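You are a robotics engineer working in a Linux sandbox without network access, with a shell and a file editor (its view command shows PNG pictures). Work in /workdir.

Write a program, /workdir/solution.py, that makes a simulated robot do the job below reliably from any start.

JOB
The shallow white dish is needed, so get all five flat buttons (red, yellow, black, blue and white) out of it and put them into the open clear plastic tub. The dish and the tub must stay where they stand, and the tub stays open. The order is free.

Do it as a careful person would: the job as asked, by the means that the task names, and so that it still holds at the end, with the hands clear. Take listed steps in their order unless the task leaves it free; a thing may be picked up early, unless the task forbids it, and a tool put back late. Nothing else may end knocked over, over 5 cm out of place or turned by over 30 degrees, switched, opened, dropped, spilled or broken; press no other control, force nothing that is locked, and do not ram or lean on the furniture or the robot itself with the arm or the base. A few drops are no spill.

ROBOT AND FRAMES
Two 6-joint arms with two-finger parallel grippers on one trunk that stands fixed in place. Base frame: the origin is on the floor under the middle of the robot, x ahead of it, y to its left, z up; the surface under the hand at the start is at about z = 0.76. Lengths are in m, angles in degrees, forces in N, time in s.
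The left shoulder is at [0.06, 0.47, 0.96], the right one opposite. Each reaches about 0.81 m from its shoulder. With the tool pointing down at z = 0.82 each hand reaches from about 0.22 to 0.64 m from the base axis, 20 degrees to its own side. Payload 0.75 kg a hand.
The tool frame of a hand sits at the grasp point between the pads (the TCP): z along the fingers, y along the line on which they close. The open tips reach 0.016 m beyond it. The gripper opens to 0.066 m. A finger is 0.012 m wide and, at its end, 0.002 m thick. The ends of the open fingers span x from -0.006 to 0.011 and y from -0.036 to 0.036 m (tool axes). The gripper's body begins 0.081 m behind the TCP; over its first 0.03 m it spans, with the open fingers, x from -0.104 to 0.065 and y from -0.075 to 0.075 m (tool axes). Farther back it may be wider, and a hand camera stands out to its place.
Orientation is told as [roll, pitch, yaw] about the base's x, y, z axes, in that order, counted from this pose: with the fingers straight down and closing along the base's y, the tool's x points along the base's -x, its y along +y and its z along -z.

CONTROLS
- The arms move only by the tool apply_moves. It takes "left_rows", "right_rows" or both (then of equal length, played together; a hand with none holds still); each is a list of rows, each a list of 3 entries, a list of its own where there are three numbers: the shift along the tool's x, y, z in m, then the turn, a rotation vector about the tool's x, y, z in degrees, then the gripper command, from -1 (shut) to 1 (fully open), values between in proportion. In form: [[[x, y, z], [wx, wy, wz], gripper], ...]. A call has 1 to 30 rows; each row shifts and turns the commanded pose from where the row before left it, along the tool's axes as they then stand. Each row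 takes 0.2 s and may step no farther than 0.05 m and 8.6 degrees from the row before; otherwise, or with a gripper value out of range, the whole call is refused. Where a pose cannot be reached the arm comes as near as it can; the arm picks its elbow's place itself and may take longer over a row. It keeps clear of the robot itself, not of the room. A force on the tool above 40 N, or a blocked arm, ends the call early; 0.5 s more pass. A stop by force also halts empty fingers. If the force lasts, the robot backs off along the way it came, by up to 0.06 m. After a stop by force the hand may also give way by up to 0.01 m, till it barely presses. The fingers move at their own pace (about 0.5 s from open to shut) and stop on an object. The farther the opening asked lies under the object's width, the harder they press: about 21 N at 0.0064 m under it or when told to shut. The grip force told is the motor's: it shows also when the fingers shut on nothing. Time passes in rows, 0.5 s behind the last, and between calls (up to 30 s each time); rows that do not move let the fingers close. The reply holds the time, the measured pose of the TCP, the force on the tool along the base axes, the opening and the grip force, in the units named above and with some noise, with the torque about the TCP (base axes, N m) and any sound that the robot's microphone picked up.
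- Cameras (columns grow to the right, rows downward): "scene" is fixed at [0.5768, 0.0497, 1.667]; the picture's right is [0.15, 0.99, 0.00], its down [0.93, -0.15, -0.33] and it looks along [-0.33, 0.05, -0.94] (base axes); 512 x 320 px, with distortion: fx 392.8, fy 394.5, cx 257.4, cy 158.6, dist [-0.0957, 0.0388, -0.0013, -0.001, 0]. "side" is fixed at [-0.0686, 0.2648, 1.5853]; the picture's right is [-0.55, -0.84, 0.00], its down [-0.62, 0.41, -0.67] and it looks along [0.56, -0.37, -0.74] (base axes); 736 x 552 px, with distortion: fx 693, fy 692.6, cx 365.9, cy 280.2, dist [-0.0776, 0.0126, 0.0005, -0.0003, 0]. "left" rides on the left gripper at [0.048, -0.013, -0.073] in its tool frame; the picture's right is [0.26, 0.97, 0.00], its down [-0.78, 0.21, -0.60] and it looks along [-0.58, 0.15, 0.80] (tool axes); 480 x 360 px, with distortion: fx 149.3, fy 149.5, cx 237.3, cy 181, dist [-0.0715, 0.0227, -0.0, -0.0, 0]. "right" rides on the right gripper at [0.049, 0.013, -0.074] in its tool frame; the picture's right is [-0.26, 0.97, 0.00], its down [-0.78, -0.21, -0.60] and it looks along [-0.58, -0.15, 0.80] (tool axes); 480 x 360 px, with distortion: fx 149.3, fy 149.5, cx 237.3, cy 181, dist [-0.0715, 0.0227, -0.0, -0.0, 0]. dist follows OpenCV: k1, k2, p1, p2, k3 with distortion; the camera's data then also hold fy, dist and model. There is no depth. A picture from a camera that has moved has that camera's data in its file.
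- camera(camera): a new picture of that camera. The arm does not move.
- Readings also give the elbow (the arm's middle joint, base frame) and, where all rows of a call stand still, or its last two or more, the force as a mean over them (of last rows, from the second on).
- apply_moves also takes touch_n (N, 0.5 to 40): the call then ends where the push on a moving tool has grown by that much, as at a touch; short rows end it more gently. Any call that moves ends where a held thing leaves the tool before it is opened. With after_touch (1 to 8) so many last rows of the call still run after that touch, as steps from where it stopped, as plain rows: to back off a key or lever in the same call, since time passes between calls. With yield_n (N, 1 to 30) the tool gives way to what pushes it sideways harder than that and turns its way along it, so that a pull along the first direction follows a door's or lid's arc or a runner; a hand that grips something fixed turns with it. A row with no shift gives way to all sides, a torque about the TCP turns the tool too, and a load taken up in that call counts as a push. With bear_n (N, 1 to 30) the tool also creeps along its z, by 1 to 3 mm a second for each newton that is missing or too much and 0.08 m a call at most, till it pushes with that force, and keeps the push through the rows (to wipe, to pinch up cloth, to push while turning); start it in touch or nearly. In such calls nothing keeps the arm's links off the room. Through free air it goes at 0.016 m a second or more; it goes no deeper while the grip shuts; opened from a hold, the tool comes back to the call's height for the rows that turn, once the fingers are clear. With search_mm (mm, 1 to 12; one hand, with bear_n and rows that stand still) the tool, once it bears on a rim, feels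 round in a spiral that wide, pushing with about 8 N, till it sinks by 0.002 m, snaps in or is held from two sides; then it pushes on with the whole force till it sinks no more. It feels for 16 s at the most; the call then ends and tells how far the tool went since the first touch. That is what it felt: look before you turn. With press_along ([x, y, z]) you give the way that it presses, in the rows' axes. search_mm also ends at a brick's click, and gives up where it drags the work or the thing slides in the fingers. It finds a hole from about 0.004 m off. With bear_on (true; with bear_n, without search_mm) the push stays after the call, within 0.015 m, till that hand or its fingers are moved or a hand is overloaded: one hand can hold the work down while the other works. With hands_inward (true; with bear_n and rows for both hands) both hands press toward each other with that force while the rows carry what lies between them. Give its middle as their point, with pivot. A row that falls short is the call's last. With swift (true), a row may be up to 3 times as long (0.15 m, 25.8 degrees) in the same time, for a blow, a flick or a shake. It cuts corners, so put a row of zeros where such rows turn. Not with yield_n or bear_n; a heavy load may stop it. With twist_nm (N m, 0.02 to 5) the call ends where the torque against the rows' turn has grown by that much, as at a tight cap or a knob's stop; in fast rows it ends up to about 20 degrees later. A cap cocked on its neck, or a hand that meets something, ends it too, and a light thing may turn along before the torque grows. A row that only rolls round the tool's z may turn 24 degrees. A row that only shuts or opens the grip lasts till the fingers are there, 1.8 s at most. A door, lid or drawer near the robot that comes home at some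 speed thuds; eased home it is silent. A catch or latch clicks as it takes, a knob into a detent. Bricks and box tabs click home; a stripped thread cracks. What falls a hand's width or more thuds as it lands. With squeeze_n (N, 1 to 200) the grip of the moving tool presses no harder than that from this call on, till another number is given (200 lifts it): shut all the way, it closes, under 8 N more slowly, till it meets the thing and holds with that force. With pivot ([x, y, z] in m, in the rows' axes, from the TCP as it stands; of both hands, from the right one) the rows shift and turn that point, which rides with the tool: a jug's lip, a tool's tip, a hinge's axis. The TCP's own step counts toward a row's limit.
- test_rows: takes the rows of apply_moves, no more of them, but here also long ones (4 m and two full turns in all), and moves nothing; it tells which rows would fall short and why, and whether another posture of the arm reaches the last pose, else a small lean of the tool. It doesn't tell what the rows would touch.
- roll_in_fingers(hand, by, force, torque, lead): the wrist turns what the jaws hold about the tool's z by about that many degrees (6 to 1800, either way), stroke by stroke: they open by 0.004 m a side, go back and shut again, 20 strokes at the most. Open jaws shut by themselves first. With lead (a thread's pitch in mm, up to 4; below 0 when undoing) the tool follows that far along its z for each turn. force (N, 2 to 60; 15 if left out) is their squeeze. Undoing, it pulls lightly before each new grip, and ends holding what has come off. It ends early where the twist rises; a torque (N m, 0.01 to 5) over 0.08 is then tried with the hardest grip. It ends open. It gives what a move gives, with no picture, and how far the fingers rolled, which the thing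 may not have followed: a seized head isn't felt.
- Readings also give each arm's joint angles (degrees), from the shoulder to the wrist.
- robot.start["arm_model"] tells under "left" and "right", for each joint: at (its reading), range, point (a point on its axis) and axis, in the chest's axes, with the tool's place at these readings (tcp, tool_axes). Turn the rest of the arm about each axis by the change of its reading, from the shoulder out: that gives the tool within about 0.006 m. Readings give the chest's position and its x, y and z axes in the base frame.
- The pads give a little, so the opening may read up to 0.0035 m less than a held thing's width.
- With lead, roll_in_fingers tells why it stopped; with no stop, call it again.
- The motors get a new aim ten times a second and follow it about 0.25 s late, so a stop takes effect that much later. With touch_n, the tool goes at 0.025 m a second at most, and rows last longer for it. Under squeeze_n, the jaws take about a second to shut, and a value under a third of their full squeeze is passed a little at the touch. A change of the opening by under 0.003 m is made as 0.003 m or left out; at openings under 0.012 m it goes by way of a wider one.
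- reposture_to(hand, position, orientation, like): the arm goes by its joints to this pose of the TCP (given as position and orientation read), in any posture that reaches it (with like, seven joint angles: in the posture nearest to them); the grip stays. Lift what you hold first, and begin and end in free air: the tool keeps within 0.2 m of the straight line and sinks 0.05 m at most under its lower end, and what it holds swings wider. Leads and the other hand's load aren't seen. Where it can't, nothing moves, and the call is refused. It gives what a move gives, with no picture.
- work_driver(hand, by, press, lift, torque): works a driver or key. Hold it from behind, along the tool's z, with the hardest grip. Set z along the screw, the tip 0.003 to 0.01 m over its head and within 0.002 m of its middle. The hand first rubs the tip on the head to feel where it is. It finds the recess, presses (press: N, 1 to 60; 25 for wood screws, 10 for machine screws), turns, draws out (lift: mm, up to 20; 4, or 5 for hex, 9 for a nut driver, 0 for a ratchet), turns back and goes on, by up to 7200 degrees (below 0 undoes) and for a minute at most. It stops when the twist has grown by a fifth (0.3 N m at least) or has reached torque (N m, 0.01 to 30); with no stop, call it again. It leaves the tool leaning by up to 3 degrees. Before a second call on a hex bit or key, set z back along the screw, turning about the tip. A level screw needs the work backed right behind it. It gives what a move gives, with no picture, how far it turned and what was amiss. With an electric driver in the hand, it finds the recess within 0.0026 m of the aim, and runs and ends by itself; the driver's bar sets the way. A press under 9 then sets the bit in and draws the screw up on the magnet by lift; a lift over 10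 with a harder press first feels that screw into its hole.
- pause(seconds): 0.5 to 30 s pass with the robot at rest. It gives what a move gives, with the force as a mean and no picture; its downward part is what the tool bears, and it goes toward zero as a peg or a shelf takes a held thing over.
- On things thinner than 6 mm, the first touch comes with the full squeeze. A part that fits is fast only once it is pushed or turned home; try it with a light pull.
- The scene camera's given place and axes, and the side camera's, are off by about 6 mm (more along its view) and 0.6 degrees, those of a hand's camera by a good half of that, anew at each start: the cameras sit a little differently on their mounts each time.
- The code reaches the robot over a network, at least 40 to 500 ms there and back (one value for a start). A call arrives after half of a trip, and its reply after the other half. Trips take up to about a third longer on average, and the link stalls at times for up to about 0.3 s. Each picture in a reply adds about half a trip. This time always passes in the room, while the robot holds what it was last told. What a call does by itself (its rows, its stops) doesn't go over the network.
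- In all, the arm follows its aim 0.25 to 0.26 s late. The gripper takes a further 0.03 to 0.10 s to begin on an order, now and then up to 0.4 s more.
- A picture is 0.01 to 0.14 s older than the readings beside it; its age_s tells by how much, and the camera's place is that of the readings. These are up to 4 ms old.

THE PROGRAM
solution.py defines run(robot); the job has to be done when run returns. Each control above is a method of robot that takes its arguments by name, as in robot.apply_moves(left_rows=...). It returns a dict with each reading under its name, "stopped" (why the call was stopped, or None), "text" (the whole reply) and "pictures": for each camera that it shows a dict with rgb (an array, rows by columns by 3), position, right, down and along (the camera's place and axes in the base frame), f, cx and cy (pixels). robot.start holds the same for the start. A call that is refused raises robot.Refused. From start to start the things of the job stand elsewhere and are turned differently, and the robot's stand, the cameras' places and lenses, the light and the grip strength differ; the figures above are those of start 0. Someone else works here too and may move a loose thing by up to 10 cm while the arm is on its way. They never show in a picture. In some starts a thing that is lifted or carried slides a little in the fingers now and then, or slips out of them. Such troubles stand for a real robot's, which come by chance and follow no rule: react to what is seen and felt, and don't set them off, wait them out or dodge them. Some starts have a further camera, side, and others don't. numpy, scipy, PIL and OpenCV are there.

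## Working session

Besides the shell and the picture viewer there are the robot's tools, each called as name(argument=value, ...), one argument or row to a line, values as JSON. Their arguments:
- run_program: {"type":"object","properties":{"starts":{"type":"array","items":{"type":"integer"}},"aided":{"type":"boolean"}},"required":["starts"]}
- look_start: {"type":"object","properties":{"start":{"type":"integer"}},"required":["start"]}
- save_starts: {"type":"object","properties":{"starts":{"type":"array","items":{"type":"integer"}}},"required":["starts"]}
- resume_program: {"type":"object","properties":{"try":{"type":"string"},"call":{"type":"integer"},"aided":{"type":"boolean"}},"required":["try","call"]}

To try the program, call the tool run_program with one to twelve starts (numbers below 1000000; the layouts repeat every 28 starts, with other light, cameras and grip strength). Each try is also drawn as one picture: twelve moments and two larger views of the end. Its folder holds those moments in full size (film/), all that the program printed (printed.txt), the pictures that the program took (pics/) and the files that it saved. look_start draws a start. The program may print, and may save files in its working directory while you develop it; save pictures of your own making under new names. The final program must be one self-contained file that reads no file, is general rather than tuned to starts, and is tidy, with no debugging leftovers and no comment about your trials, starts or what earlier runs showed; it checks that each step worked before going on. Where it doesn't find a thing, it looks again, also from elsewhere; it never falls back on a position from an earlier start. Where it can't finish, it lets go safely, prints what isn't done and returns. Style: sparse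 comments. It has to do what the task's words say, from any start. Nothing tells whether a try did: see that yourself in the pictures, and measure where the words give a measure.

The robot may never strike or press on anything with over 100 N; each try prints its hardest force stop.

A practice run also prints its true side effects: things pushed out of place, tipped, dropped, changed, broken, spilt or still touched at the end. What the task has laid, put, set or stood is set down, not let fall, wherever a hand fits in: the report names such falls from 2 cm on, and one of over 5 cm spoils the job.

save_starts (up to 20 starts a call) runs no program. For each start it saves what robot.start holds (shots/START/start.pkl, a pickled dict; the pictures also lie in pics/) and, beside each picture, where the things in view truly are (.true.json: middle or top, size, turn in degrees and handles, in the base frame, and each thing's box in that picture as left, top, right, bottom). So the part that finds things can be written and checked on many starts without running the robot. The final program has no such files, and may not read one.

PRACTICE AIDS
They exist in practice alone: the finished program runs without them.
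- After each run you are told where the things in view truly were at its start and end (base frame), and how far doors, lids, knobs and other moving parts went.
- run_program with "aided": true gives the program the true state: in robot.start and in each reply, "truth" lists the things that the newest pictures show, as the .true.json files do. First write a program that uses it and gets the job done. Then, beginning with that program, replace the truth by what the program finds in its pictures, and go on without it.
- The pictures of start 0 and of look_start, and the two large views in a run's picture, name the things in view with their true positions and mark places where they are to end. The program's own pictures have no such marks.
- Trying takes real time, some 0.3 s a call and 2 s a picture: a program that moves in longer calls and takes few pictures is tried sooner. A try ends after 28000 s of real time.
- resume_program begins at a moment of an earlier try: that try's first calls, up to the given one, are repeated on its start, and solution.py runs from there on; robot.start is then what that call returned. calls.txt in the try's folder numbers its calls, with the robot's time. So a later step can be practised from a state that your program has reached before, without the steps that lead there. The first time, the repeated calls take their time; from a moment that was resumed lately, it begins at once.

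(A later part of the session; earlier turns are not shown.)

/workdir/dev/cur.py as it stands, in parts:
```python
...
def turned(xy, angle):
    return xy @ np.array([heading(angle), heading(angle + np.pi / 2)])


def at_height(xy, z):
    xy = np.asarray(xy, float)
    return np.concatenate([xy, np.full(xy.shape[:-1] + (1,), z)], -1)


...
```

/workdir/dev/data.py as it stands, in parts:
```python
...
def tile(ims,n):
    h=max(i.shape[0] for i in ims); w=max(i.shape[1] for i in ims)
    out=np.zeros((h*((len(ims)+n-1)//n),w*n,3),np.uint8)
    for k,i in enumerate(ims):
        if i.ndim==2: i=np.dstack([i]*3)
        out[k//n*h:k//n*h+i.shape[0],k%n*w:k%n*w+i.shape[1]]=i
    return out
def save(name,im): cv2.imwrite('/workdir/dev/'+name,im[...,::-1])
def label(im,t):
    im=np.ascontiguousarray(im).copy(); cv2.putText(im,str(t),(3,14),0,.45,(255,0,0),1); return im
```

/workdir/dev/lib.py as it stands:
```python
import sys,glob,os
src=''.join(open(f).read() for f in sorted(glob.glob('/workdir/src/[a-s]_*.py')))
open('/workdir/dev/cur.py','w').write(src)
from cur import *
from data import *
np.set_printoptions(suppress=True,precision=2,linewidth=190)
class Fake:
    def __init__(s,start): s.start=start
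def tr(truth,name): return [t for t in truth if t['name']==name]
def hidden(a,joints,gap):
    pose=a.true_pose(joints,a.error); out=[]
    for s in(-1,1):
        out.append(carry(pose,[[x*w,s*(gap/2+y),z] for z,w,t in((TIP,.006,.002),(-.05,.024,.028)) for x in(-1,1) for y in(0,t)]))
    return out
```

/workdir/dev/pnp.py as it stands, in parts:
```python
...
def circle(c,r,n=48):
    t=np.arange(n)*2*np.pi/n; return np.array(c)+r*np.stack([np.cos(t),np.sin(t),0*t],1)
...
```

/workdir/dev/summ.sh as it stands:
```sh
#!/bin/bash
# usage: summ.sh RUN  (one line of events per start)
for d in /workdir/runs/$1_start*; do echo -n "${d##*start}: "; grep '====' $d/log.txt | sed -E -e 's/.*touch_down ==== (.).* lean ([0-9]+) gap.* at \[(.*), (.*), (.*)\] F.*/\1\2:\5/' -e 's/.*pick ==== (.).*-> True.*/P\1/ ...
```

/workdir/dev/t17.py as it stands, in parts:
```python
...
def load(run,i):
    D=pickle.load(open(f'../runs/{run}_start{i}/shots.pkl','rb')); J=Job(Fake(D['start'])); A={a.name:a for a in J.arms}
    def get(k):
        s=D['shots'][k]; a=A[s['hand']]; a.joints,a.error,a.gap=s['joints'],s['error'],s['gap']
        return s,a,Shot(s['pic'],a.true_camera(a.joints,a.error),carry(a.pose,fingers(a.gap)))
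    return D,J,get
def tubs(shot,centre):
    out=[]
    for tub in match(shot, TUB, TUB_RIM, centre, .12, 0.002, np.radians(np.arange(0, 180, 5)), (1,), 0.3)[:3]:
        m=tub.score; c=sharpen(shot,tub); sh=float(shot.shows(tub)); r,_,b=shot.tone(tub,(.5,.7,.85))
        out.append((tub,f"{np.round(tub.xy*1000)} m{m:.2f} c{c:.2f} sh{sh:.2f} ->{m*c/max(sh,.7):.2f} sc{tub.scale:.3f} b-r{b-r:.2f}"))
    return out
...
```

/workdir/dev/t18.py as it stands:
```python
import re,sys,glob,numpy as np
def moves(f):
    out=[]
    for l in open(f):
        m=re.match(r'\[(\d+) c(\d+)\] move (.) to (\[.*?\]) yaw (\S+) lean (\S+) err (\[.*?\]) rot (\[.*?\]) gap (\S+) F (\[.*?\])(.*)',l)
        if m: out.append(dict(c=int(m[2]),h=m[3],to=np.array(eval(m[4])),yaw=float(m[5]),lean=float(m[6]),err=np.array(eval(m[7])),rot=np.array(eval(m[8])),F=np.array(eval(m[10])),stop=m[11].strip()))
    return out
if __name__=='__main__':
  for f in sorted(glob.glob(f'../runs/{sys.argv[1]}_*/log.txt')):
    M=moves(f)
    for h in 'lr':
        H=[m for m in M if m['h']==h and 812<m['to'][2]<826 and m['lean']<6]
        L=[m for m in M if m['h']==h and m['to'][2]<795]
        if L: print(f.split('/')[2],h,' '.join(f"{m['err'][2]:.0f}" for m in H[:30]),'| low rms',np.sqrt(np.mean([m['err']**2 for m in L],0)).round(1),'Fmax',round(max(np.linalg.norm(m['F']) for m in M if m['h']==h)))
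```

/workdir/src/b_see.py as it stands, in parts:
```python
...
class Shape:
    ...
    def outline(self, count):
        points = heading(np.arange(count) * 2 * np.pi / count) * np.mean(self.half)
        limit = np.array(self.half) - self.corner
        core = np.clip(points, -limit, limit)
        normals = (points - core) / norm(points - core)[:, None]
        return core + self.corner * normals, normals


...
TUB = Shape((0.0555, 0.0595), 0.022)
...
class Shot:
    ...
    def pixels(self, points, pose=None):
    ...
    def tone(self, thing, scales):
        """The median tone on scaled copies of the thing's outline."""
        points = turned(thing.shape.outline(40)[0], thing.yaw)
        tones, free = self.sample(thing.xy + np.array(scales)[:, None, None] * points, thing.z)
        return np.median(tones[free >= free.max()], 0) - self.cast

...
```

run_program(
  starts=[0,9,12,45,5,14,13,15,26,3,22,19],
  aided=true,
)

```text
start 0: the program ran to its end; ended at 226 s after 144 calls; force stops 1, the hardest at 40 N; side effects: none; picture: runs/014_start0/film.png
truly, at the start (base frame, m): button middle [0.43, 0.127, 0.766], turned -90.0 degrees; plastic tub middle [0.383, -0.044, 0.818], turned 152.0 degrees; button middle [0.408, 0.143, 0.766], turned -90.0 degrees; button middle [0.452, 0.143, 0.766], turned -90.0 degrees; button middle [0.416, 0.169, 0.766], turned -90.0 degrees; button middle [0.444, 0.169, 0.766], turned -90.0 degrees; button dish middle [0.43, 0.15, 0.772], turned -90.0 degrees; sewing thread middle [0.585, -0.168, 0.76]
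truly, at the end (base frame, m): button middle [0.375, -0.044, 0.773], turned 176.0 degrees; plastic tub middle [0.383, -0.044, 0.818], turned 152.0 degrees; button middle [0.37, -0.036, 0.769], turned -111.0 degrees; button middle [0.374, -0.038, 0.777], turned 103.0 degrees; button middle [0.374, -0.043, 0.78], turned -178.0 degrees; button dish middle [0.426, 0.147, 0.772], turned -89.0 degrees; wrist strap middle [0.576, -0.33, 0.762]; charging cable plug middle [0.625, -0.348, 0.763], turned -54.0 degrees
All buttons are in the tub.

start 9: the program ran to its end; ended at 545 s after 334 calls; force stops 0; side effects: none; picture: runs/014_start9/film.png
truly, at the start (base frame, m): button middle [0.43, 0.027, 0.766], turned -90.0 degrees; plastic tub middle [0.442, -0.102, 0.818], turned -52.0 degrees; button middle [0.408, 0.043, 0.766], turned -90.0 degrees; button middle [0.452, 0.043, 0.766], turned -90.0 degrees; button middle [0.416, 0.069, 0.766], turned -90.0 degrees; button middle [0.444, 0.069, 0.766], turned -90.0 degrees; button dish middle [0.43, 0.05, 0.772], turned -90.0 degrees
truly, at the end (base frame, m): button middle [0.459, -0.09, 0.773], turned 108.0 degrees; plastic tub middle [0.442, -0.102, 0.818], turned -52.0 degrees; button middle [0.459, -0.088, 0.769], turned -170.0 degrees; button middle [0.457, -0.089, 0.777], turned -162.0 degrees; button middle [0.462, -0.089, 0.78], turned 116.0 degrees; wrist strap middle [0.576, -0.43, 0.762]; sewing thread middle [0.585, -0.268, 0.76]; charging cable plug middle [0.625, -0.448, 0.763], turned -54.0 degrees
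All buttons are in the tub.

start 12: the program ran to its end; ended at 291 s after 160 calls; force stops 0; side effects: none; picture: runs/014_start12/film.png
truly, at the start (base frame, m): button middle [0.38, 0.077, 0.766], turned -90.0 degrees; plastic tub middle [0.325, -0.09, 0.818], turned 141.0 degrees; button middle [0.358, 0.093, 0.766], turned -90.0 degrees; button middle [0.402, 0.093, 0.766], turned -90.0 degrees; button middle [0.366, 0.119, 0.766], turned -90.0 degrees; button middle [0.394, 0.119, 0.766], turned -90.0 degrees; button dish middle [0.38, 0.1, 0.772], turned -90.0 degrees; sewing thread middle [0.535, -0.218, 0.76]
truly, at the end (base frame, m): button middle [0.306, -0.062, 0.77], turned 110.0 degrees; plastic tub middle [0.325, -0.091, 0.818], turned 141.0 degrees; button middle [0.319, -0.088, 0.766], turned 118.0 degrees; button middle [0.307, -0.071, 0.77], turned 67.0 degrees; button middle [0.322, -0.093, 0.769], turned 88.0 degrees; button middle [0.312, -0.08, 0.77], turned 151.0 degrees; wrist strap middle [0.526, -0.38, 0.762]; charging cable plug middle [0.575, -0.398, 0.763], turned -54.0 degrees; button dish middle [0.384, 0.102, 0.772], turned -90.0 degrees; sewing thread middle [0.535, -0.218, 0.76]; power bank middle [0.611, -0.465, 0.772], turned -101.0 degrees
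All buttons are in the tub.

start 45: the program ran to its end; ended at 551 s after 324 calls; force stops 0; side effects: none; picture: runs/014_start45/film.png
truly, at the start (base frame, m): button middle [0.43, 0.127, 0.766], turned -90.0 degrees; plastic tub middle [0.399, -0.139, 0.818], turned 64.0 degrees; button middle [0.408, 0.143, 0.766], turned -90.0 degrees; button middle [0.452, 0.143, 0.766], turned -90.0 degrees; button middle [0.416, 0.169, 0.766], turned -90.0 degrees; button middle [0.444, 0.169, 0.766], turned -90.0 degrees; button dish middle [0.43, 0.15, 0.772], turned -90.0 degrees; threaded needle middle [0.541, -0.003, 0.76], turned -9.0 degrees; sewing thread middle [0.585, -0.168, 0.76]
truly, at the end (base frame, m): button middle [0.358, -0.158, 0.78], turned -140.0 degrees; plastic tub middle [0.344, -0.153, 0.818], turned 63.0 degrees; button middle [0.361, -0.16, 0.769], turned 139.0 degrees; button middle [0.359, -0.16, 0.777], turned 123.0 degrees; button middle [0.359, -0.158, 0.766], turned 135.0 degrees; button middle [0.358, -0.156, 0.773], turned -131.0 degrees; button dish middle [0.435, 0.144, 0.772], turned -90.0 degrees; wrist strap middle [0.576, -0.33, 0.762]; charging cable plug middle [0.625, -0.348, 0.763], turned -54.0 degrees; power bank middle [0.661, -0.415, 0.772], turned -101.0 degrees
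All buttons are in the tub.

start 5: the program ran to its end; ended at 221 s after 139 calls; force stops 0; side effects: none; picture: runs/014_start5/film.png
truly, at the start (base frame, m): button middle [0.38, -0.023, 0.766], turned -90.0 degrees; plastic tub middle [0.355, -0.17, 0.818], turned 117.0 degrees; button middle [0.358, -0.007, 0.766], turned -90.0 degrees; button middle [0.402, -0.007, 0.766], turned -90.0 degrees; button middle [0.366, 0.019, 0.766], turned -90.0 degrees; button middle [0.394, 0.019, 0.766], turned -90.0 degrees; button dish middle [0.38, 0.0, 0.772], turned -90.0 degrees; threaded needle middle [0.49, -0.153, 0.76], turned -9.0 degrees; sewing thread middle [0.535, -0.318, 0.76]; pair of shorts middle [0.617, -0.096, 0.766], its own corners [[0.539, 0.037, 0.761], [0.525, 0.041, 0.761], [0.555, -0.321, 0.762], [0.505, -0.198, 0.762]], 56% lying open
truly, at the end (base frame, m): button middle [0.37, -0.162, 0.777], turned -148.0 degrees; plastic tub middle [0.356, -0.17, 0.818], turned 117.0 degrees; button middle [0.372, -0.16, 0.773], turned -115.0 degrees; button middle [0.372, -0.16, 0.78], turned -47.0 degrees; button middle [0.37, -0.162, 0.766], turned -101.0 degrees; button middle [0.372, -0.16, 0.769], turned -136.0 degrees; wrist strap middle [0.526, -0.48, 0.762]; sewing thread middle [0.535, -0.318, 0.76]; charging cable plug middle [0.575, -0.498, 0.763], turned -54.0 degrees; threaded needle middle [0.49, -0.153, 0.76], turned -9.0 degrees; power bank middle [0.611, -0.565, 0.772], turned -101.0 degrees; handwritten list middle [0.644, 0.427, 0.76], its own corners [[0.517, 0.441, 0.76], [0.588, 0.312, 0.76], [0.772, 0.412, 0.76], [0.701, 0.542, 0.76]], 100% lying open
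All buttons are in the tub.

start 14: the program ran to its end; ended at 505 s after 312 calls; force stops 0; side effects: none; picture: runs/014_start14/film.png
truly, at the start (base frame, m): button middle [0.43, 0.127, 0.766], turned -90.0 degrees; plastic tub middle [0.416, -0.081, 0.818], turned 164.0 degrees; button middle [0.408, 0.143, 0.766], turned -90.0 degrees; button middle [0.452, 0.143, 0.766], turned -90.0 degrees; button middle [0.416, 0.169, 0.766], turned -90.0 degrees; button middle [0.444, 0.169, 0.766], turned -90.0 degrees; button dish middle [0.43, 0.15, 0.772], turned -90.0 degrees; sewing thread middle [0.585, -0.168, 0.76]
truly, at the end (base frame, m): button middle [0.424, -0.063, 0.775], turned 5.0 degrees; plastic tub middle [0.416, -0.081, 0.818], turned 164.0 degrees; button middle [0.422, -0.066, 0.769], turned -138.0 degrees; button middle [0.419, -0.066, 0.778], turned -93.0 degrees; button middle [0.422, -0.061, 0.766], turned -29.0 degrees; button middle [0.427, -0.045, 0.769], turned 3.0 degrees; button dish middle [0.432, 0.149, 0.772], turned -90.0 degrees; wrist strap middle [0.576, -0.33, 0.762]; charging cable plug middle [0.625, -0.348, 0.763], turned -54.0 degrees; power bank middle [0.661, -0.415, 0.772], turned -101.0 degrees
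All buttons are in the tub.

start 13: the program ran to its end; ended at 450 s after 283 calls; force stops 0; side effects: none; picture: runs/014_start13/film.png
truly, at the start (base frame, m): button middle [0.43, 0.127, 0.766], turned -90.0 degrees; plastic tub middle [0.306, -0.101, 0.818], turned -71.0 degrees; button middle [0.408, 0.143, 0.766], turned -90.0 degrees; button middle [0.452, 0.143, 0.766], turned -90.0 degrees; button middle [0.416, 0.169, 0.766], turned -90.0 degrees; button middle [0.444, 0.169, 0.766], turned -90.0 degrees; button dish middle [0.43, 0.15, 0.772], turned -90.0 degrees; threaded needle middle [0.541, -0.003, 0.76], turned -9.0 degrees; sewing thread middle [0.585, -0.168, 0.76]
truly, at the end (base frame, m): button middle [0.304, -0.097, 0.773], turned -45.0 degrees; plastic tub middle [0.306, -0.101, 0.818], turned -71.0 degrees; button middle [0.303, -0.095, 0.766], turned 5.0 degrees; button middle [0.306, -0.093, 0.777], turned -100.0 degrees; button middle [0.316, -0.121, 0.766], turned 26.0 degrees; button middle [0.305, -0.1, 0.769], turned -33.0 degrees; button dish middle [0.43, 0.137, 0.772], turned -91.0 degrees; wrist strap middle [0.576, -0.33, 0.762]; charging cable plug middle [0.625, -0.348, 0.763], turned -54.0 degrees
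All buttons are in the tub.

start 15: the program ran to its end; ended at 207 s after 144 calls; force stops 0; side effects: none; picture: runs/014_start15/film.png
truly, at the start (base frame, m): button middle [0.38, 0.077, 0.766], turned -90.0 degrees; plastic tub middle [0.345, -0.096, 0.818], turned -120.0 degrees; button middle [0.358, 0.093, 0.766], turned -90.0 degrees; button middle [0.402, 0.093, 0.766], turned -90.0 degrees; button middle [0.366, 0.119, 0.766], turned -90.0 degrees; button middle [0.394, 0.119, 0.766], turned -90.0 degrees; button dish middle [0.38, 0.1, 0.772], turned -90.0 degrees; sewing thread middle [0.535, -0.218, 0.76]
truly, at the end (base frame, m): button middle [0.358, -0.1, 0.769], turned -91.0 degrees; plastic tub middle [0.346, -0.097, 0.818], turned -120.0 degrees; button middle [0.367, -0.112, 0.766], turned -24.0 degrees; button middle [0.362, -0.098, 0.773], turned -17.0 degrees; button middle [0.36, -0.089, 0.766], turned 20.0 degrees; button middle [0.343, -0.065, 0.766], turned -10.0 degrees; wrist strap middle [0.526, -0.38, 0.762]; charging cable plug middle [0.575, -0.398, 0.763], turned -54.0 degrees; sewing thread middle [0.535, -0.218, 0.76]; button dish middle [0.381, 0.095, 0.772], turned -90.0 degrees; power bank middle [0.611, -0.465, 0.772], turned -101.0 degrees; handwritten list middle [0.644, 0.527, 0.76], its own corners [[0.517, 0.542, 0.76], [0.588, 0.412, 0.76], [0.772, 0.513, 0.76], [0.701, 0.642, 0.76]], 100% lying open
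All buttons are in the tub.

start 26: the program ran to its end; ended at 226 s after 150 calls; force stops 0; side effects: none; picture: runs/014_start26/film.png
truly, at the start (base frame, m): button middle [0.38, 0.077, 0.766], turned -90.0 degrees; plastic tub middle [0.344, -0.097, 0.818], turned -10.0 degrees; button middle [0.358, 0.093, 0.766], turned -90.0 degrees; button middle [0.402, 0.093, 0.766], turned -90.0 degrees; button middle [0.366, 0.119, 0.766], turned -90.0 degrees; button middle [0.394, 0.119, 0.766], turned -90.0 degrees; button dish middle [0.38, 0.1, 0.772], turned -90.0 degrees; threaded needle middle [0.491, -0.053, 0.76], turned -9.0 degrees; sewing thread middle [0.535, -0.218, 0.76]
truly, at the end (base frame, m): button middle [0.357, -0.105, 0.77], turned -90.0 degrees; plastic tub middle [0.344, -0.098, 0.818], turned -10.0 degrees; button middle [0.369, -0.113, 0.766], turned 45.0 degrees; button middle [0.355, -0.096, 0.774], turned 75.0 degrees; button middle [0.345, -0.073, 0.766], turned -6.0 degrees; button middle [0.351, -0.088, 0.768], turned 87.0 degrees; wrist strap middle [0.526, -0.38, 0.762]; charging cable plug middle [0.575, -0.398, 0.763], turned -54.0 degrees; button dish middle [0.386, 0.098, 0.772], turned -90.0 degrees; sewing thread middle [0.535, -0.218, 0.76]; power bank middle [0.611, -0.465, 0.772], turned -101.0 degrees
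All buttons are in the tub.

start 3: the program ran to its end; ended at 217 s after 141 calls; force stops 0; side effects: none; picture: runs/014_start3/film.png
truly, at the start (base frame, m): button middle [0.38, -0.023, 0.766], turned -90.0 degrees; plastic tub middle [0.318, -0.183, 0.818], turned -14.0 degrees; button middle [0.358, -0.007, 0.766], turned -90.0 degrees; button middle [0.402, -0.007, 0.766], turned -90.0 degrees; button middle [0.366, 0.019, 0.766], turned -90.0 degrees; button middle [0.394, 0.019, 0.766], turned -90.0 degrees; button dish middle [0.38, 0.0, 0.772], turned -90.0 degrees; threaded needle middle [0.49, -0.153, 0.76], turned -9.0 degrees; sewing thread middle [0.535, -0.318, 0.76]; pair of shorts middle [0.617, -0.096, 0.766], its own corners [[0.539, 0.037, 0.761], [0.525, 0.041, 0.761], [0.555, -0.321, 0.762], [0.505, -0.198, 0.762]], 56% lying open
truly, at the end (base frame, m): button middle [0.319, -0.166, 0.78], turned -105.0 degrees; plastic tub middle [0.318, -0.183, 0.818], turned -14.0 degrees; button middle [0.322, -0.171, 0.769], turned -7.0 degrees; button middle [0.322, -0.166, 0.777], turned -16.0 degrees; button middle [0.325, -0.166, 0.766], turned -51.0 degrees; button middle [0.32, -0.17, 0.773], turned -90.0 degrees; wrist strap middle [0.526, -0.48, 0.762]; sewing thread middle [0.535, -0.318, 0.76]; charging cable plug middle [0.575, -0.498, 0.763], turned -54.0 degrees; threaded needle middle [0.49, -0.153, 0.76], turned -9.0 degrees; power bank middle [0.611, -0.565, 0.772], turned -101.0 degrees; handwritten list middle [0.644, 0.427, 0.76], its own corners [[0.517, 0.441, 0.76], [0.588, 0.312, 0.76], [0.772, 0.412, 0.76], [0.701, 0.542, 0.76]], 100% lying open
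All buttons are in the tub.

start 22: the program ran to its end; ended at 552 s after 328 calls; force stops 0; side effects: none; picture: runs/014_start22/film.png
truly, at the start (base frame, m): button middle [0.38, 0.127, 0.766], turned -90.0 degrees; plastic tub middle [0.356, -0.131, 0.818], turned 60.0 degrees; button middle [0.358, 0.143, 0.766], turned -90.0 degrees; button middle [0.402, 0.143, 0.766], turned -90.0 degrees; button middle [0.366, 0.169, 0.766], turned -90.0 degrees; button middle [0.394, 0.169, 0.766], turned -90.0 degrees; button dish middle [0.38, 0.15, 0.772], turned -90.0 degrees; sewing thread middle [0.535, -0.168, 0.76]
truly, at the end (base frame, m): button middle [0.372, -0.14, 0.78], turned 160.0 degrees; plastic tub middle [0.356, -0.131, 0.818], turned 60.0 degrees; button middle [0.37, -0.137, 0.769], turned 99.0 degrees; button middle [0.37, -0.139, 0.777], turned 87.0 degrees; button middle [0.369, -0.137, 0.766], turned 47.0 degrees; button middle [0.368, -0.137, 0.773], turned 114.0 degrees; button dish middle [0.386, 0.151, 0.772], turned -89.0 degrees; wrist strap middle [0.526, -0.33, 0.762]; charging cable plug middle [0.575, -0.348, 0.763], turned -54.0 degrees; power bank middle [0.611, -0.415, 0.772], turned -101.0 degrees; sewing thread middle [0.535, -0.168, 0.76]
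All buttons are in the tub.

start 19: the program ran to its end; ended at 481 s after 301 calls; force stops 0; side effects: none; picture: runs/014_start19/film.png
truly, at the start (base frame, m): button middle [0.48, 0.177, 0.766], turned -90.0 degrees; plastic tub middle [0.454, -0.102, 0.818], turned -57.0 degrees; button middle [0.458, 0.193, 0.766], turned -90.0 degrees; button middle [0.502, 0.193, 0.766], turned -90.0 degrees; button middle [0.466, 0.219, 0.766], turned -90.0 degrees; button middle [0.494, 0.219, 0.766], turned -90.0 degrees; button dish middle [0.48, 0.2, 0.772], turned -90.0 degrees
truly, at the end (base frame, m): button middle [0.47, -0.091, 0.78], turned -118.0 degrees; plastic tub middle [0.455, -0.101, 0.818], turned -57.0 degrees; button middle [0.467, -0.09, 0.773], turned 153.0 degrees; button middle [0.47, -0.09, 0.777], turned -180.0 degrees; button middle [0.471, -0.09, 0.766], turned 153.0 degrees; button middle [0.47, -0.094, 0.769], turned -112.0 degrees; button dish middle [0.486, 0.194, 0.772], turned -90.0 degrees; wrist strap middle [0.626, -0.28, 0.762]
All buttons are in the tub.
```

```bash
cd /workdir; rm -rf src_v2; cp -r src src_v2; dev/summ.sh 014; cd dev; python t18.py 014 | cut -c1-140
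```

```text
0: tub(383,-44) dish(430,150) search cl T0:6.4 Pl dish(428,148) D T0:0.9 Pl dish(428,146) STOP D search T0:0.4 Pl dish(433,144) D T0:0.3 Pl D T0:0.5 Pl dish(426,147) D 
12: tub(325,-90) dish(380,100) search cl T0:-0.5 Pl D T0:0.1 Pl dish(383,101) D T0:-0.1 Pl D MISSl-yellow T0:-0.3 Pl D T0:-0.2 Pl D 
13: tub(306,-101) dish(430,150) search cl T0:-2.3 SLIP MISSl-blue dish(428,148) T0:-3.9 Pl dish(428,144) NODELIVER SLIP search NOCAL NOCAL T30:-0.4 Pl D T0:-0.4 Pl dish(430,142) NODELIVER NODELIVER NODELIVER NODELIVER D T0:-0.6 Pl dish(432,141) NODELIVER D T0:-0.1 Pl dish(431,139) NODELIVER NODELIVER D T0:0.1 Pl dish(430,137) NODELIVER NODELIVER NODELIVER NODELIVER NODELIVER NODELIVER NODELIVER NODELIVER NODELIVER NODELIVER D 
14: tub(416,-81) dish(430,150) search cl T0:-0.6 Pl T5:0.3 S cr DISMISS-blue MISSr-blue search T10:0.4 Pr D T0:0.2 Pl T5:1.2 dish(430,148) S T0:-1.9 Pr D T0:-0.2 Pl T5:0.3 dish(432,148) S T5:-1.6 Pr D T0:0.3 Pl T5:0.2 S T5:-0.6 Pr D T0:0.1 Pl T5:0.3 S T5:-0.6 Pr D 
15: tub(345,-96) dish(380,100) search cl T0:0.9 Pl D T0:0.2 Pl dish(381,97) D T0:0.2 Pl D T0:-0.0 Pl D T0:0.3 Pl dish(381,95) D 
19: tub(454,-102) dish(480,200) search cl T0:2.3 Pl T0:-0.0 dish(482,197) S cr T5:-0.5 Pr D T0:0.1 Pl T0:-0.6 dish(484,197) S T0:-0.2 Pr D T5:-0.3 Pl T0:-0.2 S T0:0.0 Pr D T0:0.2 Pl T0:-0.5 dish(484,195) S T0:-0.1 Pr D T0:-0.1 Pl T0:-0.6 dish(486,194) S T0:-0.1 HELD Pr D 
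22: tub(356,-131) dish(380,150) search cl T5:2.7 Pl T0:2.7 S cr T0:2.0 Pr D T0:-0.1 Pl T0:1.6 S T0:-0.0 Pr D T0:-0.0 Pl T0:1.2 dish(383,148) S T0:0.1 MISSr-white DISMISS-white MISSr-white search T5:-0.3 HELD Pr D T0:0.1 Pl T0:1.4 dish(384,152) S T0:0.2 Pr D T0:0.3 Pl T0:1.4 dish(386,151) S T0:0.4 Pr D 
26: tub(344,-97) dish(380,100) search cl T0:1.5 Pl D T0:0.2 Pl dish(381,98) D T0:-0.2 Pl D MISSl-black T0:0.1 Pl dish(384,98) D T0:0.1 Pl dish(386,98) D 
3: tub(318,-183) dish(380,0) search cr T5:-3.2 Pr D T0:-0.4 Pr dish(381,3) D T5:0.2 Pr D T5:-0.0 Pr D T0:-0.2 Pr dish(387,5) D 
45: tub(399,-139) dish(430,150) search cl T0:-1.3 Pl T0:-0.2 S tub(344,-153) NOCAL cr T0:-1.0 Pr D T0:-0.3 Pl T0:-0.2 dish(430,148) S T0:-0.1 Pr D T0:-0.0 Pl T0:-0.0 dish(432,147) S T0:0.0 Pr D T0:-0.0 Pl T0:0.3 dish(434,144) S T0:0.3 HELD Pr D T0:-0.0 Pl T0:-0.1 S T0:-0.1 Pr D 
5: tub(355,-170) dish(380,0) search cr T5:-1.3 Pr dish(383,-2) D T5:-0.3 Pr dish(385,-3) D T0:-0.3 Pr D T5:-0.9 Pr dish(389,-3) D T0:-0.3 Pr D 
9: tub(442,-102) dish(430,50) search cl T5:3.3 Pl T0:0.0 dish(431,47) S cr T0:0.2 Pr D DISMISS-white MISSl-white search T10:1.0 Pl T0:0.2 dish(431,45) S T0:0.1 Pr D DISMISS-white MISSl-white search T15:-1.1 Pl T0:1.0 S T0:-0.1 Pr D T20:1.4 HELD Pl F0:3.8 NOSET dish(431,42) T0:0.7 HELD S T0:0.2 Pr D T5:-0.6 HELD Pl T0:0.1 S T0:0.3 Pr D 
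014_start0 l 3 -4 3 -1 0 -6 2 -6 -2 -5 | low rms [0.7 0.9 1.1] Fmax 36
014_start12 l 0 -2 3 0 2 -5 -1 2 -5 4 -5 | low rms [0.9 1.3 1.4] Fmax 36
014_start13 l 4 -1 3 -1 -1 -3 -0 6 -1 -0 -5 -2 -4 | low rms [1.  1.  1.3] Fmax 32
014_start14 l -1 -3 -1 -3 1 -5 3 -4 1 -3 -0 -2 1 -2 -2 -2 1 -3 -3 -0 | low rms [0.8 1.  1.3] Fmax 23
014_start14 r 3 2 1 -6 -2 -2 0 0 -5 | low rms [0.7 1.3 2. ] Fmax 30
014_start15 l 1 -4 -2 -4 2 -6 -0 -2 -2 -4 | low rms [0.8 1.  1. ] Fmax 34
014_start19 l -0 -2 -3 0 1 -7 0 -3 1 -2 -0 1 -2 -5 -2 -2 -1 -7 2 -2 | low rms [1.  1.  1.6] Fmax 26
014_start19 r -6 2 -6 2 -7 2 3 0 -8 | low rms [0.5 0.7 1.2] Fmax 30
014_start22 l 2 -3 -2 -3 0 1 -3 -2 2 -3 1 -4 2 -6 2 -2 1 -2 -1 -6 | low rms [1.1 1.1 1.2] Fmax 20
014_start22 r 2 -3 -0 -5 2 -1 2 -6 -10 3 -7 4 0 | low rms [0.6 1.2 1.6] Fmax 29
014_start26 l 2 -5 -2 -4 -2 -3 -1 2 -4 2 -1 | low rms [1.  0.8 1.2] Fmax 35
014_start3 r -2 -0 -6 -6 1 -6 0 -4 | low rms [1.  0.8 1.4] Fmax 31
014_start45 l 2 -0 -1 -3 -1 -5 -0 -3 2 -2 -2 -1 2 -6 -0 -4 2 -2 -2 -6 | low rms [0.8 0.9 1.1] Fmax 23
014_start45 r 3 -1 -1 -6 6 -7 3 -9 4 -5 | low rms [0.7 1.4 2.5] Fmax 31
014_start5 r 3 -5 3 -4 -6 4 -2 1 0 | low rms [1.1 0.9 1.4] Fmax 33
014_start9 l 4 -3 -2 -2 1 -4 -1 -1 -0 -6 2 -9 3 -9 -6 -3 | low rms [0.7 0.8 1.5] Fmax 29
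014_start9 r 3 0 -0 -2 1 -1 1 -7 -0 -1 1 -4 | low rms [0.8 1.1 1.5] Fmax 36
```

View /workdir/runs/014_start45/film.png

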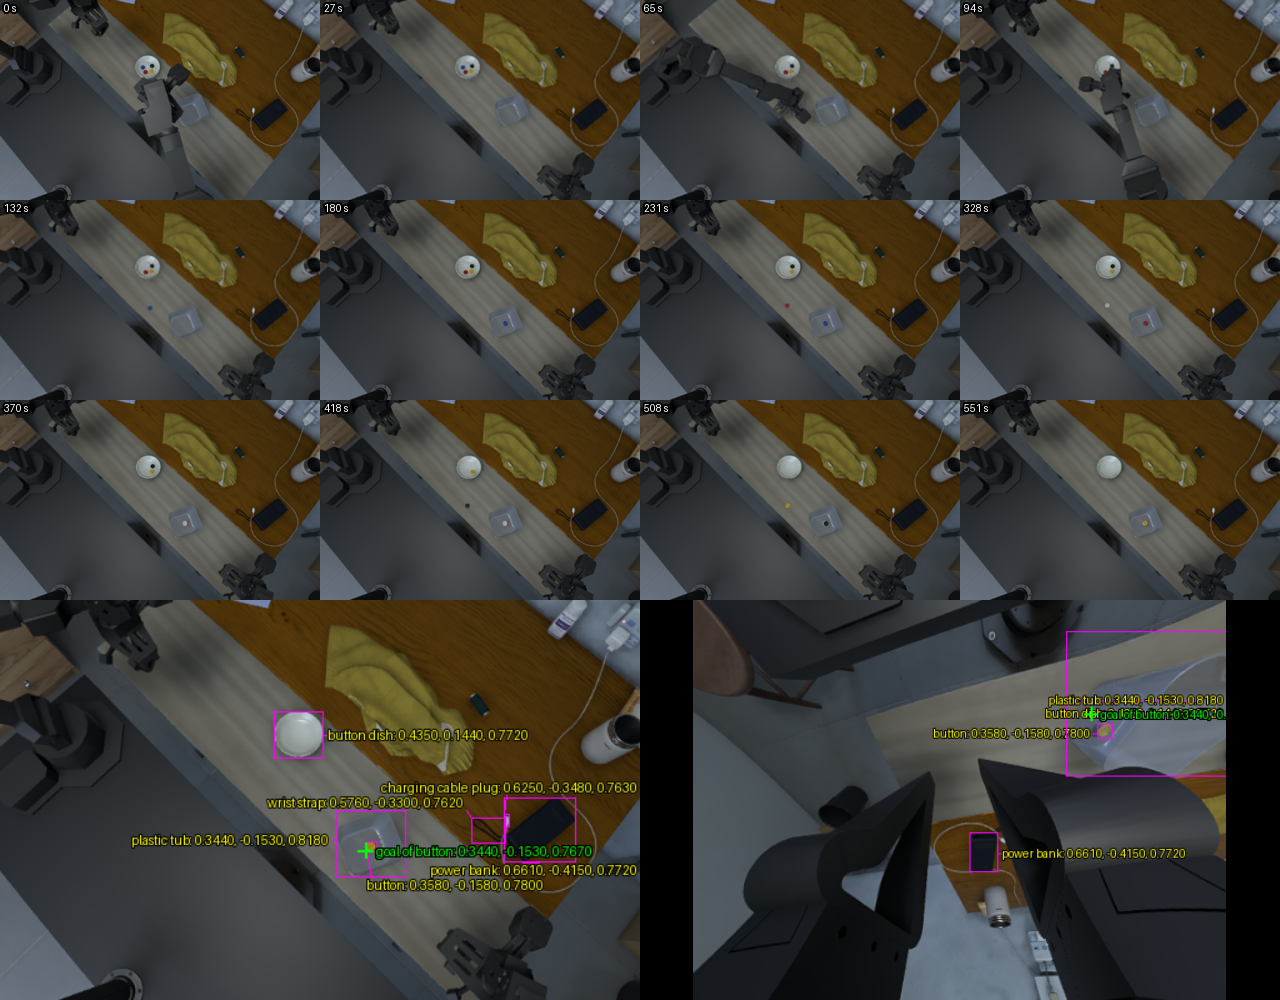

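```bash
cd /workdir; cat > dev/f.sh <<'E'
#!/bin/bash
# usage: f.sh RUN START FROM TO
awk -v a=$3 -v b=$4 '{c=$2; gsub(/[c\]]/,"",c); if(c+0>=a && c+0<=b) print}' /workdir/runs/$1_start$2/log.txt | grep -v "${5:-calibrate [lr] \|play 1}" | sed -E -e 's/np.float64//; s/ tub \[.*holds//; s/ rot \[[^]]*\]//; s/ F \[[^]]*\]//; s/ cpu.*//' | cut -c1-150
E
chmod +x dev/f.sh; grep -n 'deliver ====.*holds True\|NOCAL\|calibrate ====.*False\|pick ====.*-> False' runs/014_start{13,12,26,22,9,14}/log.txt | sed -E 's/runs.014_start//; s/.log.txt:[0-9]*:/ /; s/ tub .*//' | tr '\n' ';' | cut -c1-2500; echo; dev/f.sh 014 13 244 256
```

```text
13 [23 c14] calibrate ==== left ('blue', np.float64(0.0)) -> True;13 [46 c33] pick ==== left ('blue',) -> False;13 [76 c55] deliver ==== left () -> None;13 [102 c71] calibrate ==== right ('red', np.float64(0.0)) -> False;13 [123 c84] calibrate ==== right ('red', np.float64(0.45464871341284085)) -> False;13 [186 c126] deliver ==== left () -> None;13 [195 c130] deliver ==== left () -> None;13 [203 c134] deliver ==== left () -> None;13 [212 c138] deliver ==== left () -> None;13 [261 c170] deliver ==== left () -> None;13 [303 c195] deliver ==== left () -> None;13 [312 c199] deliver ==== left () -> None;13 [354 c225] deliver ==== left () -> None;13 [362 c229] deliver ==== left () -> None;13 [371 c233] deliver ==== left () -> None;13 [379 c237] deliver ==== left () -> None;13 [388 c241] deliver ==== left () -> None;13 [397 c245] deliver ==== left () -> None;13 [405 c249] deliver ==== left () -> None;13 [414 c253] deliver ==== left () -> None;13 [423 c257] deliver ==== left () -> None;13 [431 c261] deliver ==== left () -> None;12 [27 c14] calibrate ==== left ('red', np.float64(0.0)) -> True;12 [187 c97] pick ==== left ('yellow',) -> False;26 [23 c14] calibrate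 ==== left ('blue', np.float64(0.0)) -> True;26 [142 c89] pick ==== left ('black',) -> False;22 [26 c14] calibrate ==== left ('blue', np.float64(0.0)) -> True;22 [101 c55] calibrate ==== right ('blue', np.float64(0.0)) -> True;22 [308 c177] pick ==== right ('white',) -> False;22 [318 c181] pick ==== right ('white',) -> False;9 [27 c14] calibrate ==== left ('blue', np.float64(0.0)) -> True;9 [102 c57] calibrate ==== right ('blue', np.float64(0.0)) -> True;9 [150 c86] pick ==== left ('white',) -> False;9 [256 c149] pick ==== left ('white',) -> False;14 [26 c14] calibrate ==== left ('blue', np.float64(0.0)) -> True;14 [99 c57] calibrate ==== right ('blue', np.float64(0.0)) -> True;14 [111 c64] pick ==== right ('blue',) -> False;

[397 c244] move l to [290.9, -98.3, 927.0] yaw -72 lean 17 err [-3.0, 0.5, 0.6] gap 20.3  
[397 c245] shot 57
[397 c245] deliver ==== left () -> None True
[401 c246] move l to [280.0, 400.0, 1000.0] yaw 0 lean 0 err [-1.4, -4.1, -1.2] gap 20.3  
[401 c247] survey True dish [415.8, 131.8] tub [293.3, -105.8] 0.64
[405 c248] move l to [290.8, -98.2, 927.0] yaw -72 lean 17 err [5.5, 4.7, 1.5] gap 20.3  
[405 c249] shot 58
[405 c249] deliver ==== left () -> None True
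[409 c250] move l to [280.0, 400.0, 1000.0] yaw 0 lean 0 err [2.7, -1.9, 3.8] gap 20.3  
[409 c251] survey True dish [415.9, 131.8] tub [293.4, -105.9] 0.64
[414 c252] move l to [290.8, -98.3, 927.0] yaw -72 lean 17 err [-3.0, 0.1, -2.4] gap 20.3  
[414 c253] shot 59
[414 c253] deliver ==== left () -> None True
[418 c254] move l to [280.0, 400.0, 1000.0] yaw 0 lean 0 err [-2.4, -1.5, -0.1] gap 20.3  
[418 c255] survey True dish [415.9, 131.7] tub [293.4, -105.8] 0.65
[423 c256] move l to [290.9, -98.2, 927.0] yaw -72 lean 17 err [0.3, -0.1, -3.5] gap 20.3  
```

```bash
cd /workdir/dev; cat > a.py <<'E'
from t17 import *
D,J,get=load('014',13); ims=[]
for k,s in enumerate(D['shots']):
    if s['n'] in(245,249,130,265,58,63,65,67):
        s,a,shot=get(k); t=tr(s['truth'],'plastic tub'); im=s['pic']['rgb'].copy(); msg=[]
        for t,m in tubs(shot,np.array([.2934,-.1058]))[:2]:
            msg+=[m,shot.tone(t,(.5,.7,.85))-shot.tone(t,(1.15,1.3))]
            for p in shot.pixels(at_height(t.xy+t.scale*turned(TUB.outline(40)[0],t.yaw),t.z)): cv2.circle(im,tuple(np.int32(p)),1,(0,255,0) if len(msg)==2 else (255,0,0))
        print(k,s['n'],*msg); ims.append(label(im,s['n']))
save('v.png',tile(ims[:6],3))
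E
python a.py; ./f.sh 014 13 50 98 'calibrate [lr] \|play 1\|shot'
```

```text
12 63 [ 305. -100.] m0.69 c0.71 sh0.67 ->0.69 sc0.971 b-r0.07 [0.1  0.16 0.26] [ 228. -112.] m0.34 c0.26 sh0.29 ->0.13 sc1.004 b-r0.11 [-0.28 -0.25 -0.24]
13 65 [ 387. -155.] m0.46 c0.56 sh0.62 ->0.37 sc0.996 b-r-0.02 [0.17 0.19 0.26] [ 350. -149.] m0.44 c0.56 sh0.54 ->0.36 sc1.006 b-r-0.05 [0.22 0.22 0.25]
14 67 [377. -20.] m0.47 c0.51 sh0.71 ->0.34 sc0.983 b-r-0.07 [0.16 0.14 0.12] [ 305. -102.] m0.43 c0.42 sh0.46 ->0.25 sc0.966 b-r0.07 [0.01 0.05 0.15]
30 130 [ 313. -101.] m0.56 c0.67 sh0.79 ->0.47 sc0.993 b-r0.01 [0.11 0.14 0.24] [ 381. -186.] m0.43 c0.42 sh0.58 ->0.26 sc0.988 b-r-0.16 [0.18 0.28 0.45]
57 245 [ 312. -102.] m0.55 c0.61 sh0.79 ->0.42 sc1.002 b-r0.02 [0.1  0.17 0.26] [ 385. -180.] m0.44 c0.30 sh0.58 ->0.19 sc0.984 b-r-0.16 [0.19 0.33 0.63]
58 249 [ 316. -100.] m0.57 c0.65 sh0.83 ->0.44 sc0.998 b-r0.02 [0.1  0.17 0.23] [308. -63.] m0.48 c0.54 sh0.75 ->0.35 sc0.992 b-r0.02 [0.1  0.25 0.26]
62 265 [ 293. -111.] m0.55 c0.77 sh0.79 ->0.53 sc1.029 b-r0.03 [0.1  0.14 0.24] [ 382. -193.] m0.43 c0.46 sh0.58 ->0.28 sc0.989 b-r-0.16 [0.17 0.47 0.64]
[69 c51] touch_down ==== True lean 0 gap 28 at [-2.9, 2.2, -3.9]
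[70 c52] grip l gap 18.9 at [387.1, 137.6, 776.5] 33.3 
[72 c53] move l to [387.1, 137.6, 825.0] yaw -7 lean 1 err [-1.2, 0.1, -0.9] gap 18.9  
[72 c53] pick ==== left ('red',) -> True True
[76 c54] move l to [290.9, -98.3, 927.0] yaw -72 lean 17 err [1.7, -0.2, 3.8] gap 18.9  
[76 c55] ==== TRUE button dish [428.0, 144.0, 772.0] -90.0 0
[76 c55] deliver ==== left () -> None True
[79 c56] move l to [280.0, 400.0, 1000.0] yaw 0 lean 0 err [6.9, -316.4, -42.9] gap 0.0 ==== FAIL stopped in row 6 (left hand): the held thing left th
[82 c57] move l to [280.0, 400.0, 1000.0] yaw 0 lean 0 err [-0.5, -2.0, -1.3] gap 0.0  
[82 c58] survey True dish [412.9, 138.0] tub [293.4, -105.9] 0.67
[82 c59] search ==== lying [('yellow', [409.4, 112.7]), ('blue', [413.0, 136.8]), ('black', [432.2, 128.7]), ('white', [426.3, 156.9]), ('red', [396.6
[87 c60] move r to [396.6, -68.3, 927.0] yaw 50 lean 0 err [-6.7, 1.9, -6.5] gap 31.1  
[87 c61] look red[404.4, -68.8]0.97
[90 c62] move r to [373.6, -49.1, 927.0] yaw -10 lean 0 err [3.0, 1.9, 0.9] gap 31.1  
[90 c63] look red[404.1, -65.2]0.96
[94 c64] move r to [419.5, -87.6, 927.0] yaw 110 lean 0 err [-1.0, -1.8, -5.7] gap 31.1  
[94 c65] look red[408.3, -70.1]0.93
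[97 c66] move r to [396.6, -68.3, 927.0] yaw 50 lean 0 err [0.6, -0.9, -1.9] gap 31.1  
[97 c67] look red[404.2, -68.3]0.97
[99 c68] move r to [293.4, -105.9, 927.0] yaw 57 lean 0 err [2.8, -2.2, 1.1] gap 31.1  
[99 c69] look 
[102 c70] move r to [280.0, -400.0, 1000.0] yaw 0 lean 0 err [-2.3, 1.2, 2.6] gap 31.1  
[102 c71] survey True dish [412.9, 138.1] tub [293.4, -106.0] 0.67
[102 c71] calibrate ==== right ('red', (0.0)) -> False False
[102 c72] survey True dish [412.9, 138.0] tub [293.4, -105.8] 0.64
[108 c73] move r to [404.2, -68.3, 927.0] yaw 75 lean 0 err [-1.7, 0.4, -5.4] gap 31.1  
[108 c74] look red[405.6, -69.4]0.98
[112 c75] move r to [381.5, -48.8, 927.0] yaw -10 lean 0 err [2.1, 2.8, 0.1] gap 31.1  
[112 c76] look red[404.3, -65.0]0.96
[116 c77] move r to [427.0, -87.8, 927.0] yaw 109 lean 0 err [-1.1, -2.8, -4.7] gap 31.1  
[116 c78] look red[409.0, -69.8]0.94
[118 c79] move r to [404.2, -68.3, 927.0] yaw 75 lean 0 err [-0.9, -0.8, -6.3] gap 31.1  
[118 c80] look red[406.1, -69.5]0.97
[120 c81] move r to [293.4, -105.8, 927.0] yaw 57 lean 0 err [5.1, 2.0, -5.5] gap 31.1  
[120 c82] look 
[123 c83] move r to [280.0, -400.0, 1000.0] yaw 0 lean 0 err [-5.8, 0.1, 1.5] gap 31.1  
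[123 c84] survey True dish [412.9, 138.0] tub [293.3, -105.8] 0.64
[123 c84] calibrate ==== right ('red', (0.45464871341284085)) -> False False
[123 c85] survey True dish [412.9, 138.0] tub [293.4, -105.9] 0.65
[130 c86] move l to [407.3, -64.8, 927.0] yaw -105 lean 30 err [-4.4, 0.1, 1.0] gap 35.9  
[130 c87] look red[394.1, -68.0]0.96
[132 c88] move l to [396.0, -63.5, 927.0] yaw -112 lean 30 err [-1.1, -2.1, 2.1] gap 35.9  
[134 c89] move l to [396.0, -63.5, 821.9] yaw -112 lean 30 err [-2.2, 0.3, -1.6] gap 35.9  
[134 c90] look red[394.3, -68.1]0.94
[136 c91] move l to [396.1, -63.6, 789.9] yaw -112 lean 30 err [1.9, -0.3, 1.4] gap 35.9  
[136 c92] look red[394.5, -68.9]0.90
[138 c93] move l to [396.4, -64.5, 785.9] yaw -112 lean 30 err [0.7, 0.9, -1.6] gap 35.9  
[139 c94] move l to [396.4, -64.5, 785.9] yaw -112 lean 30 err [0.6, -1.9, 0.8] gap 35.9  
[140 c95] move l to [396.4, -64.5, 785.9] yaw -112 lean 30 err [-0.3, -1.2, -0.9] gap 35.9  
[141 c96] move l to [396.0, -65.6, 779.4] yaw -113 lean 30 err [-1.6, 1.9, -2.9] gap 35.6  
```

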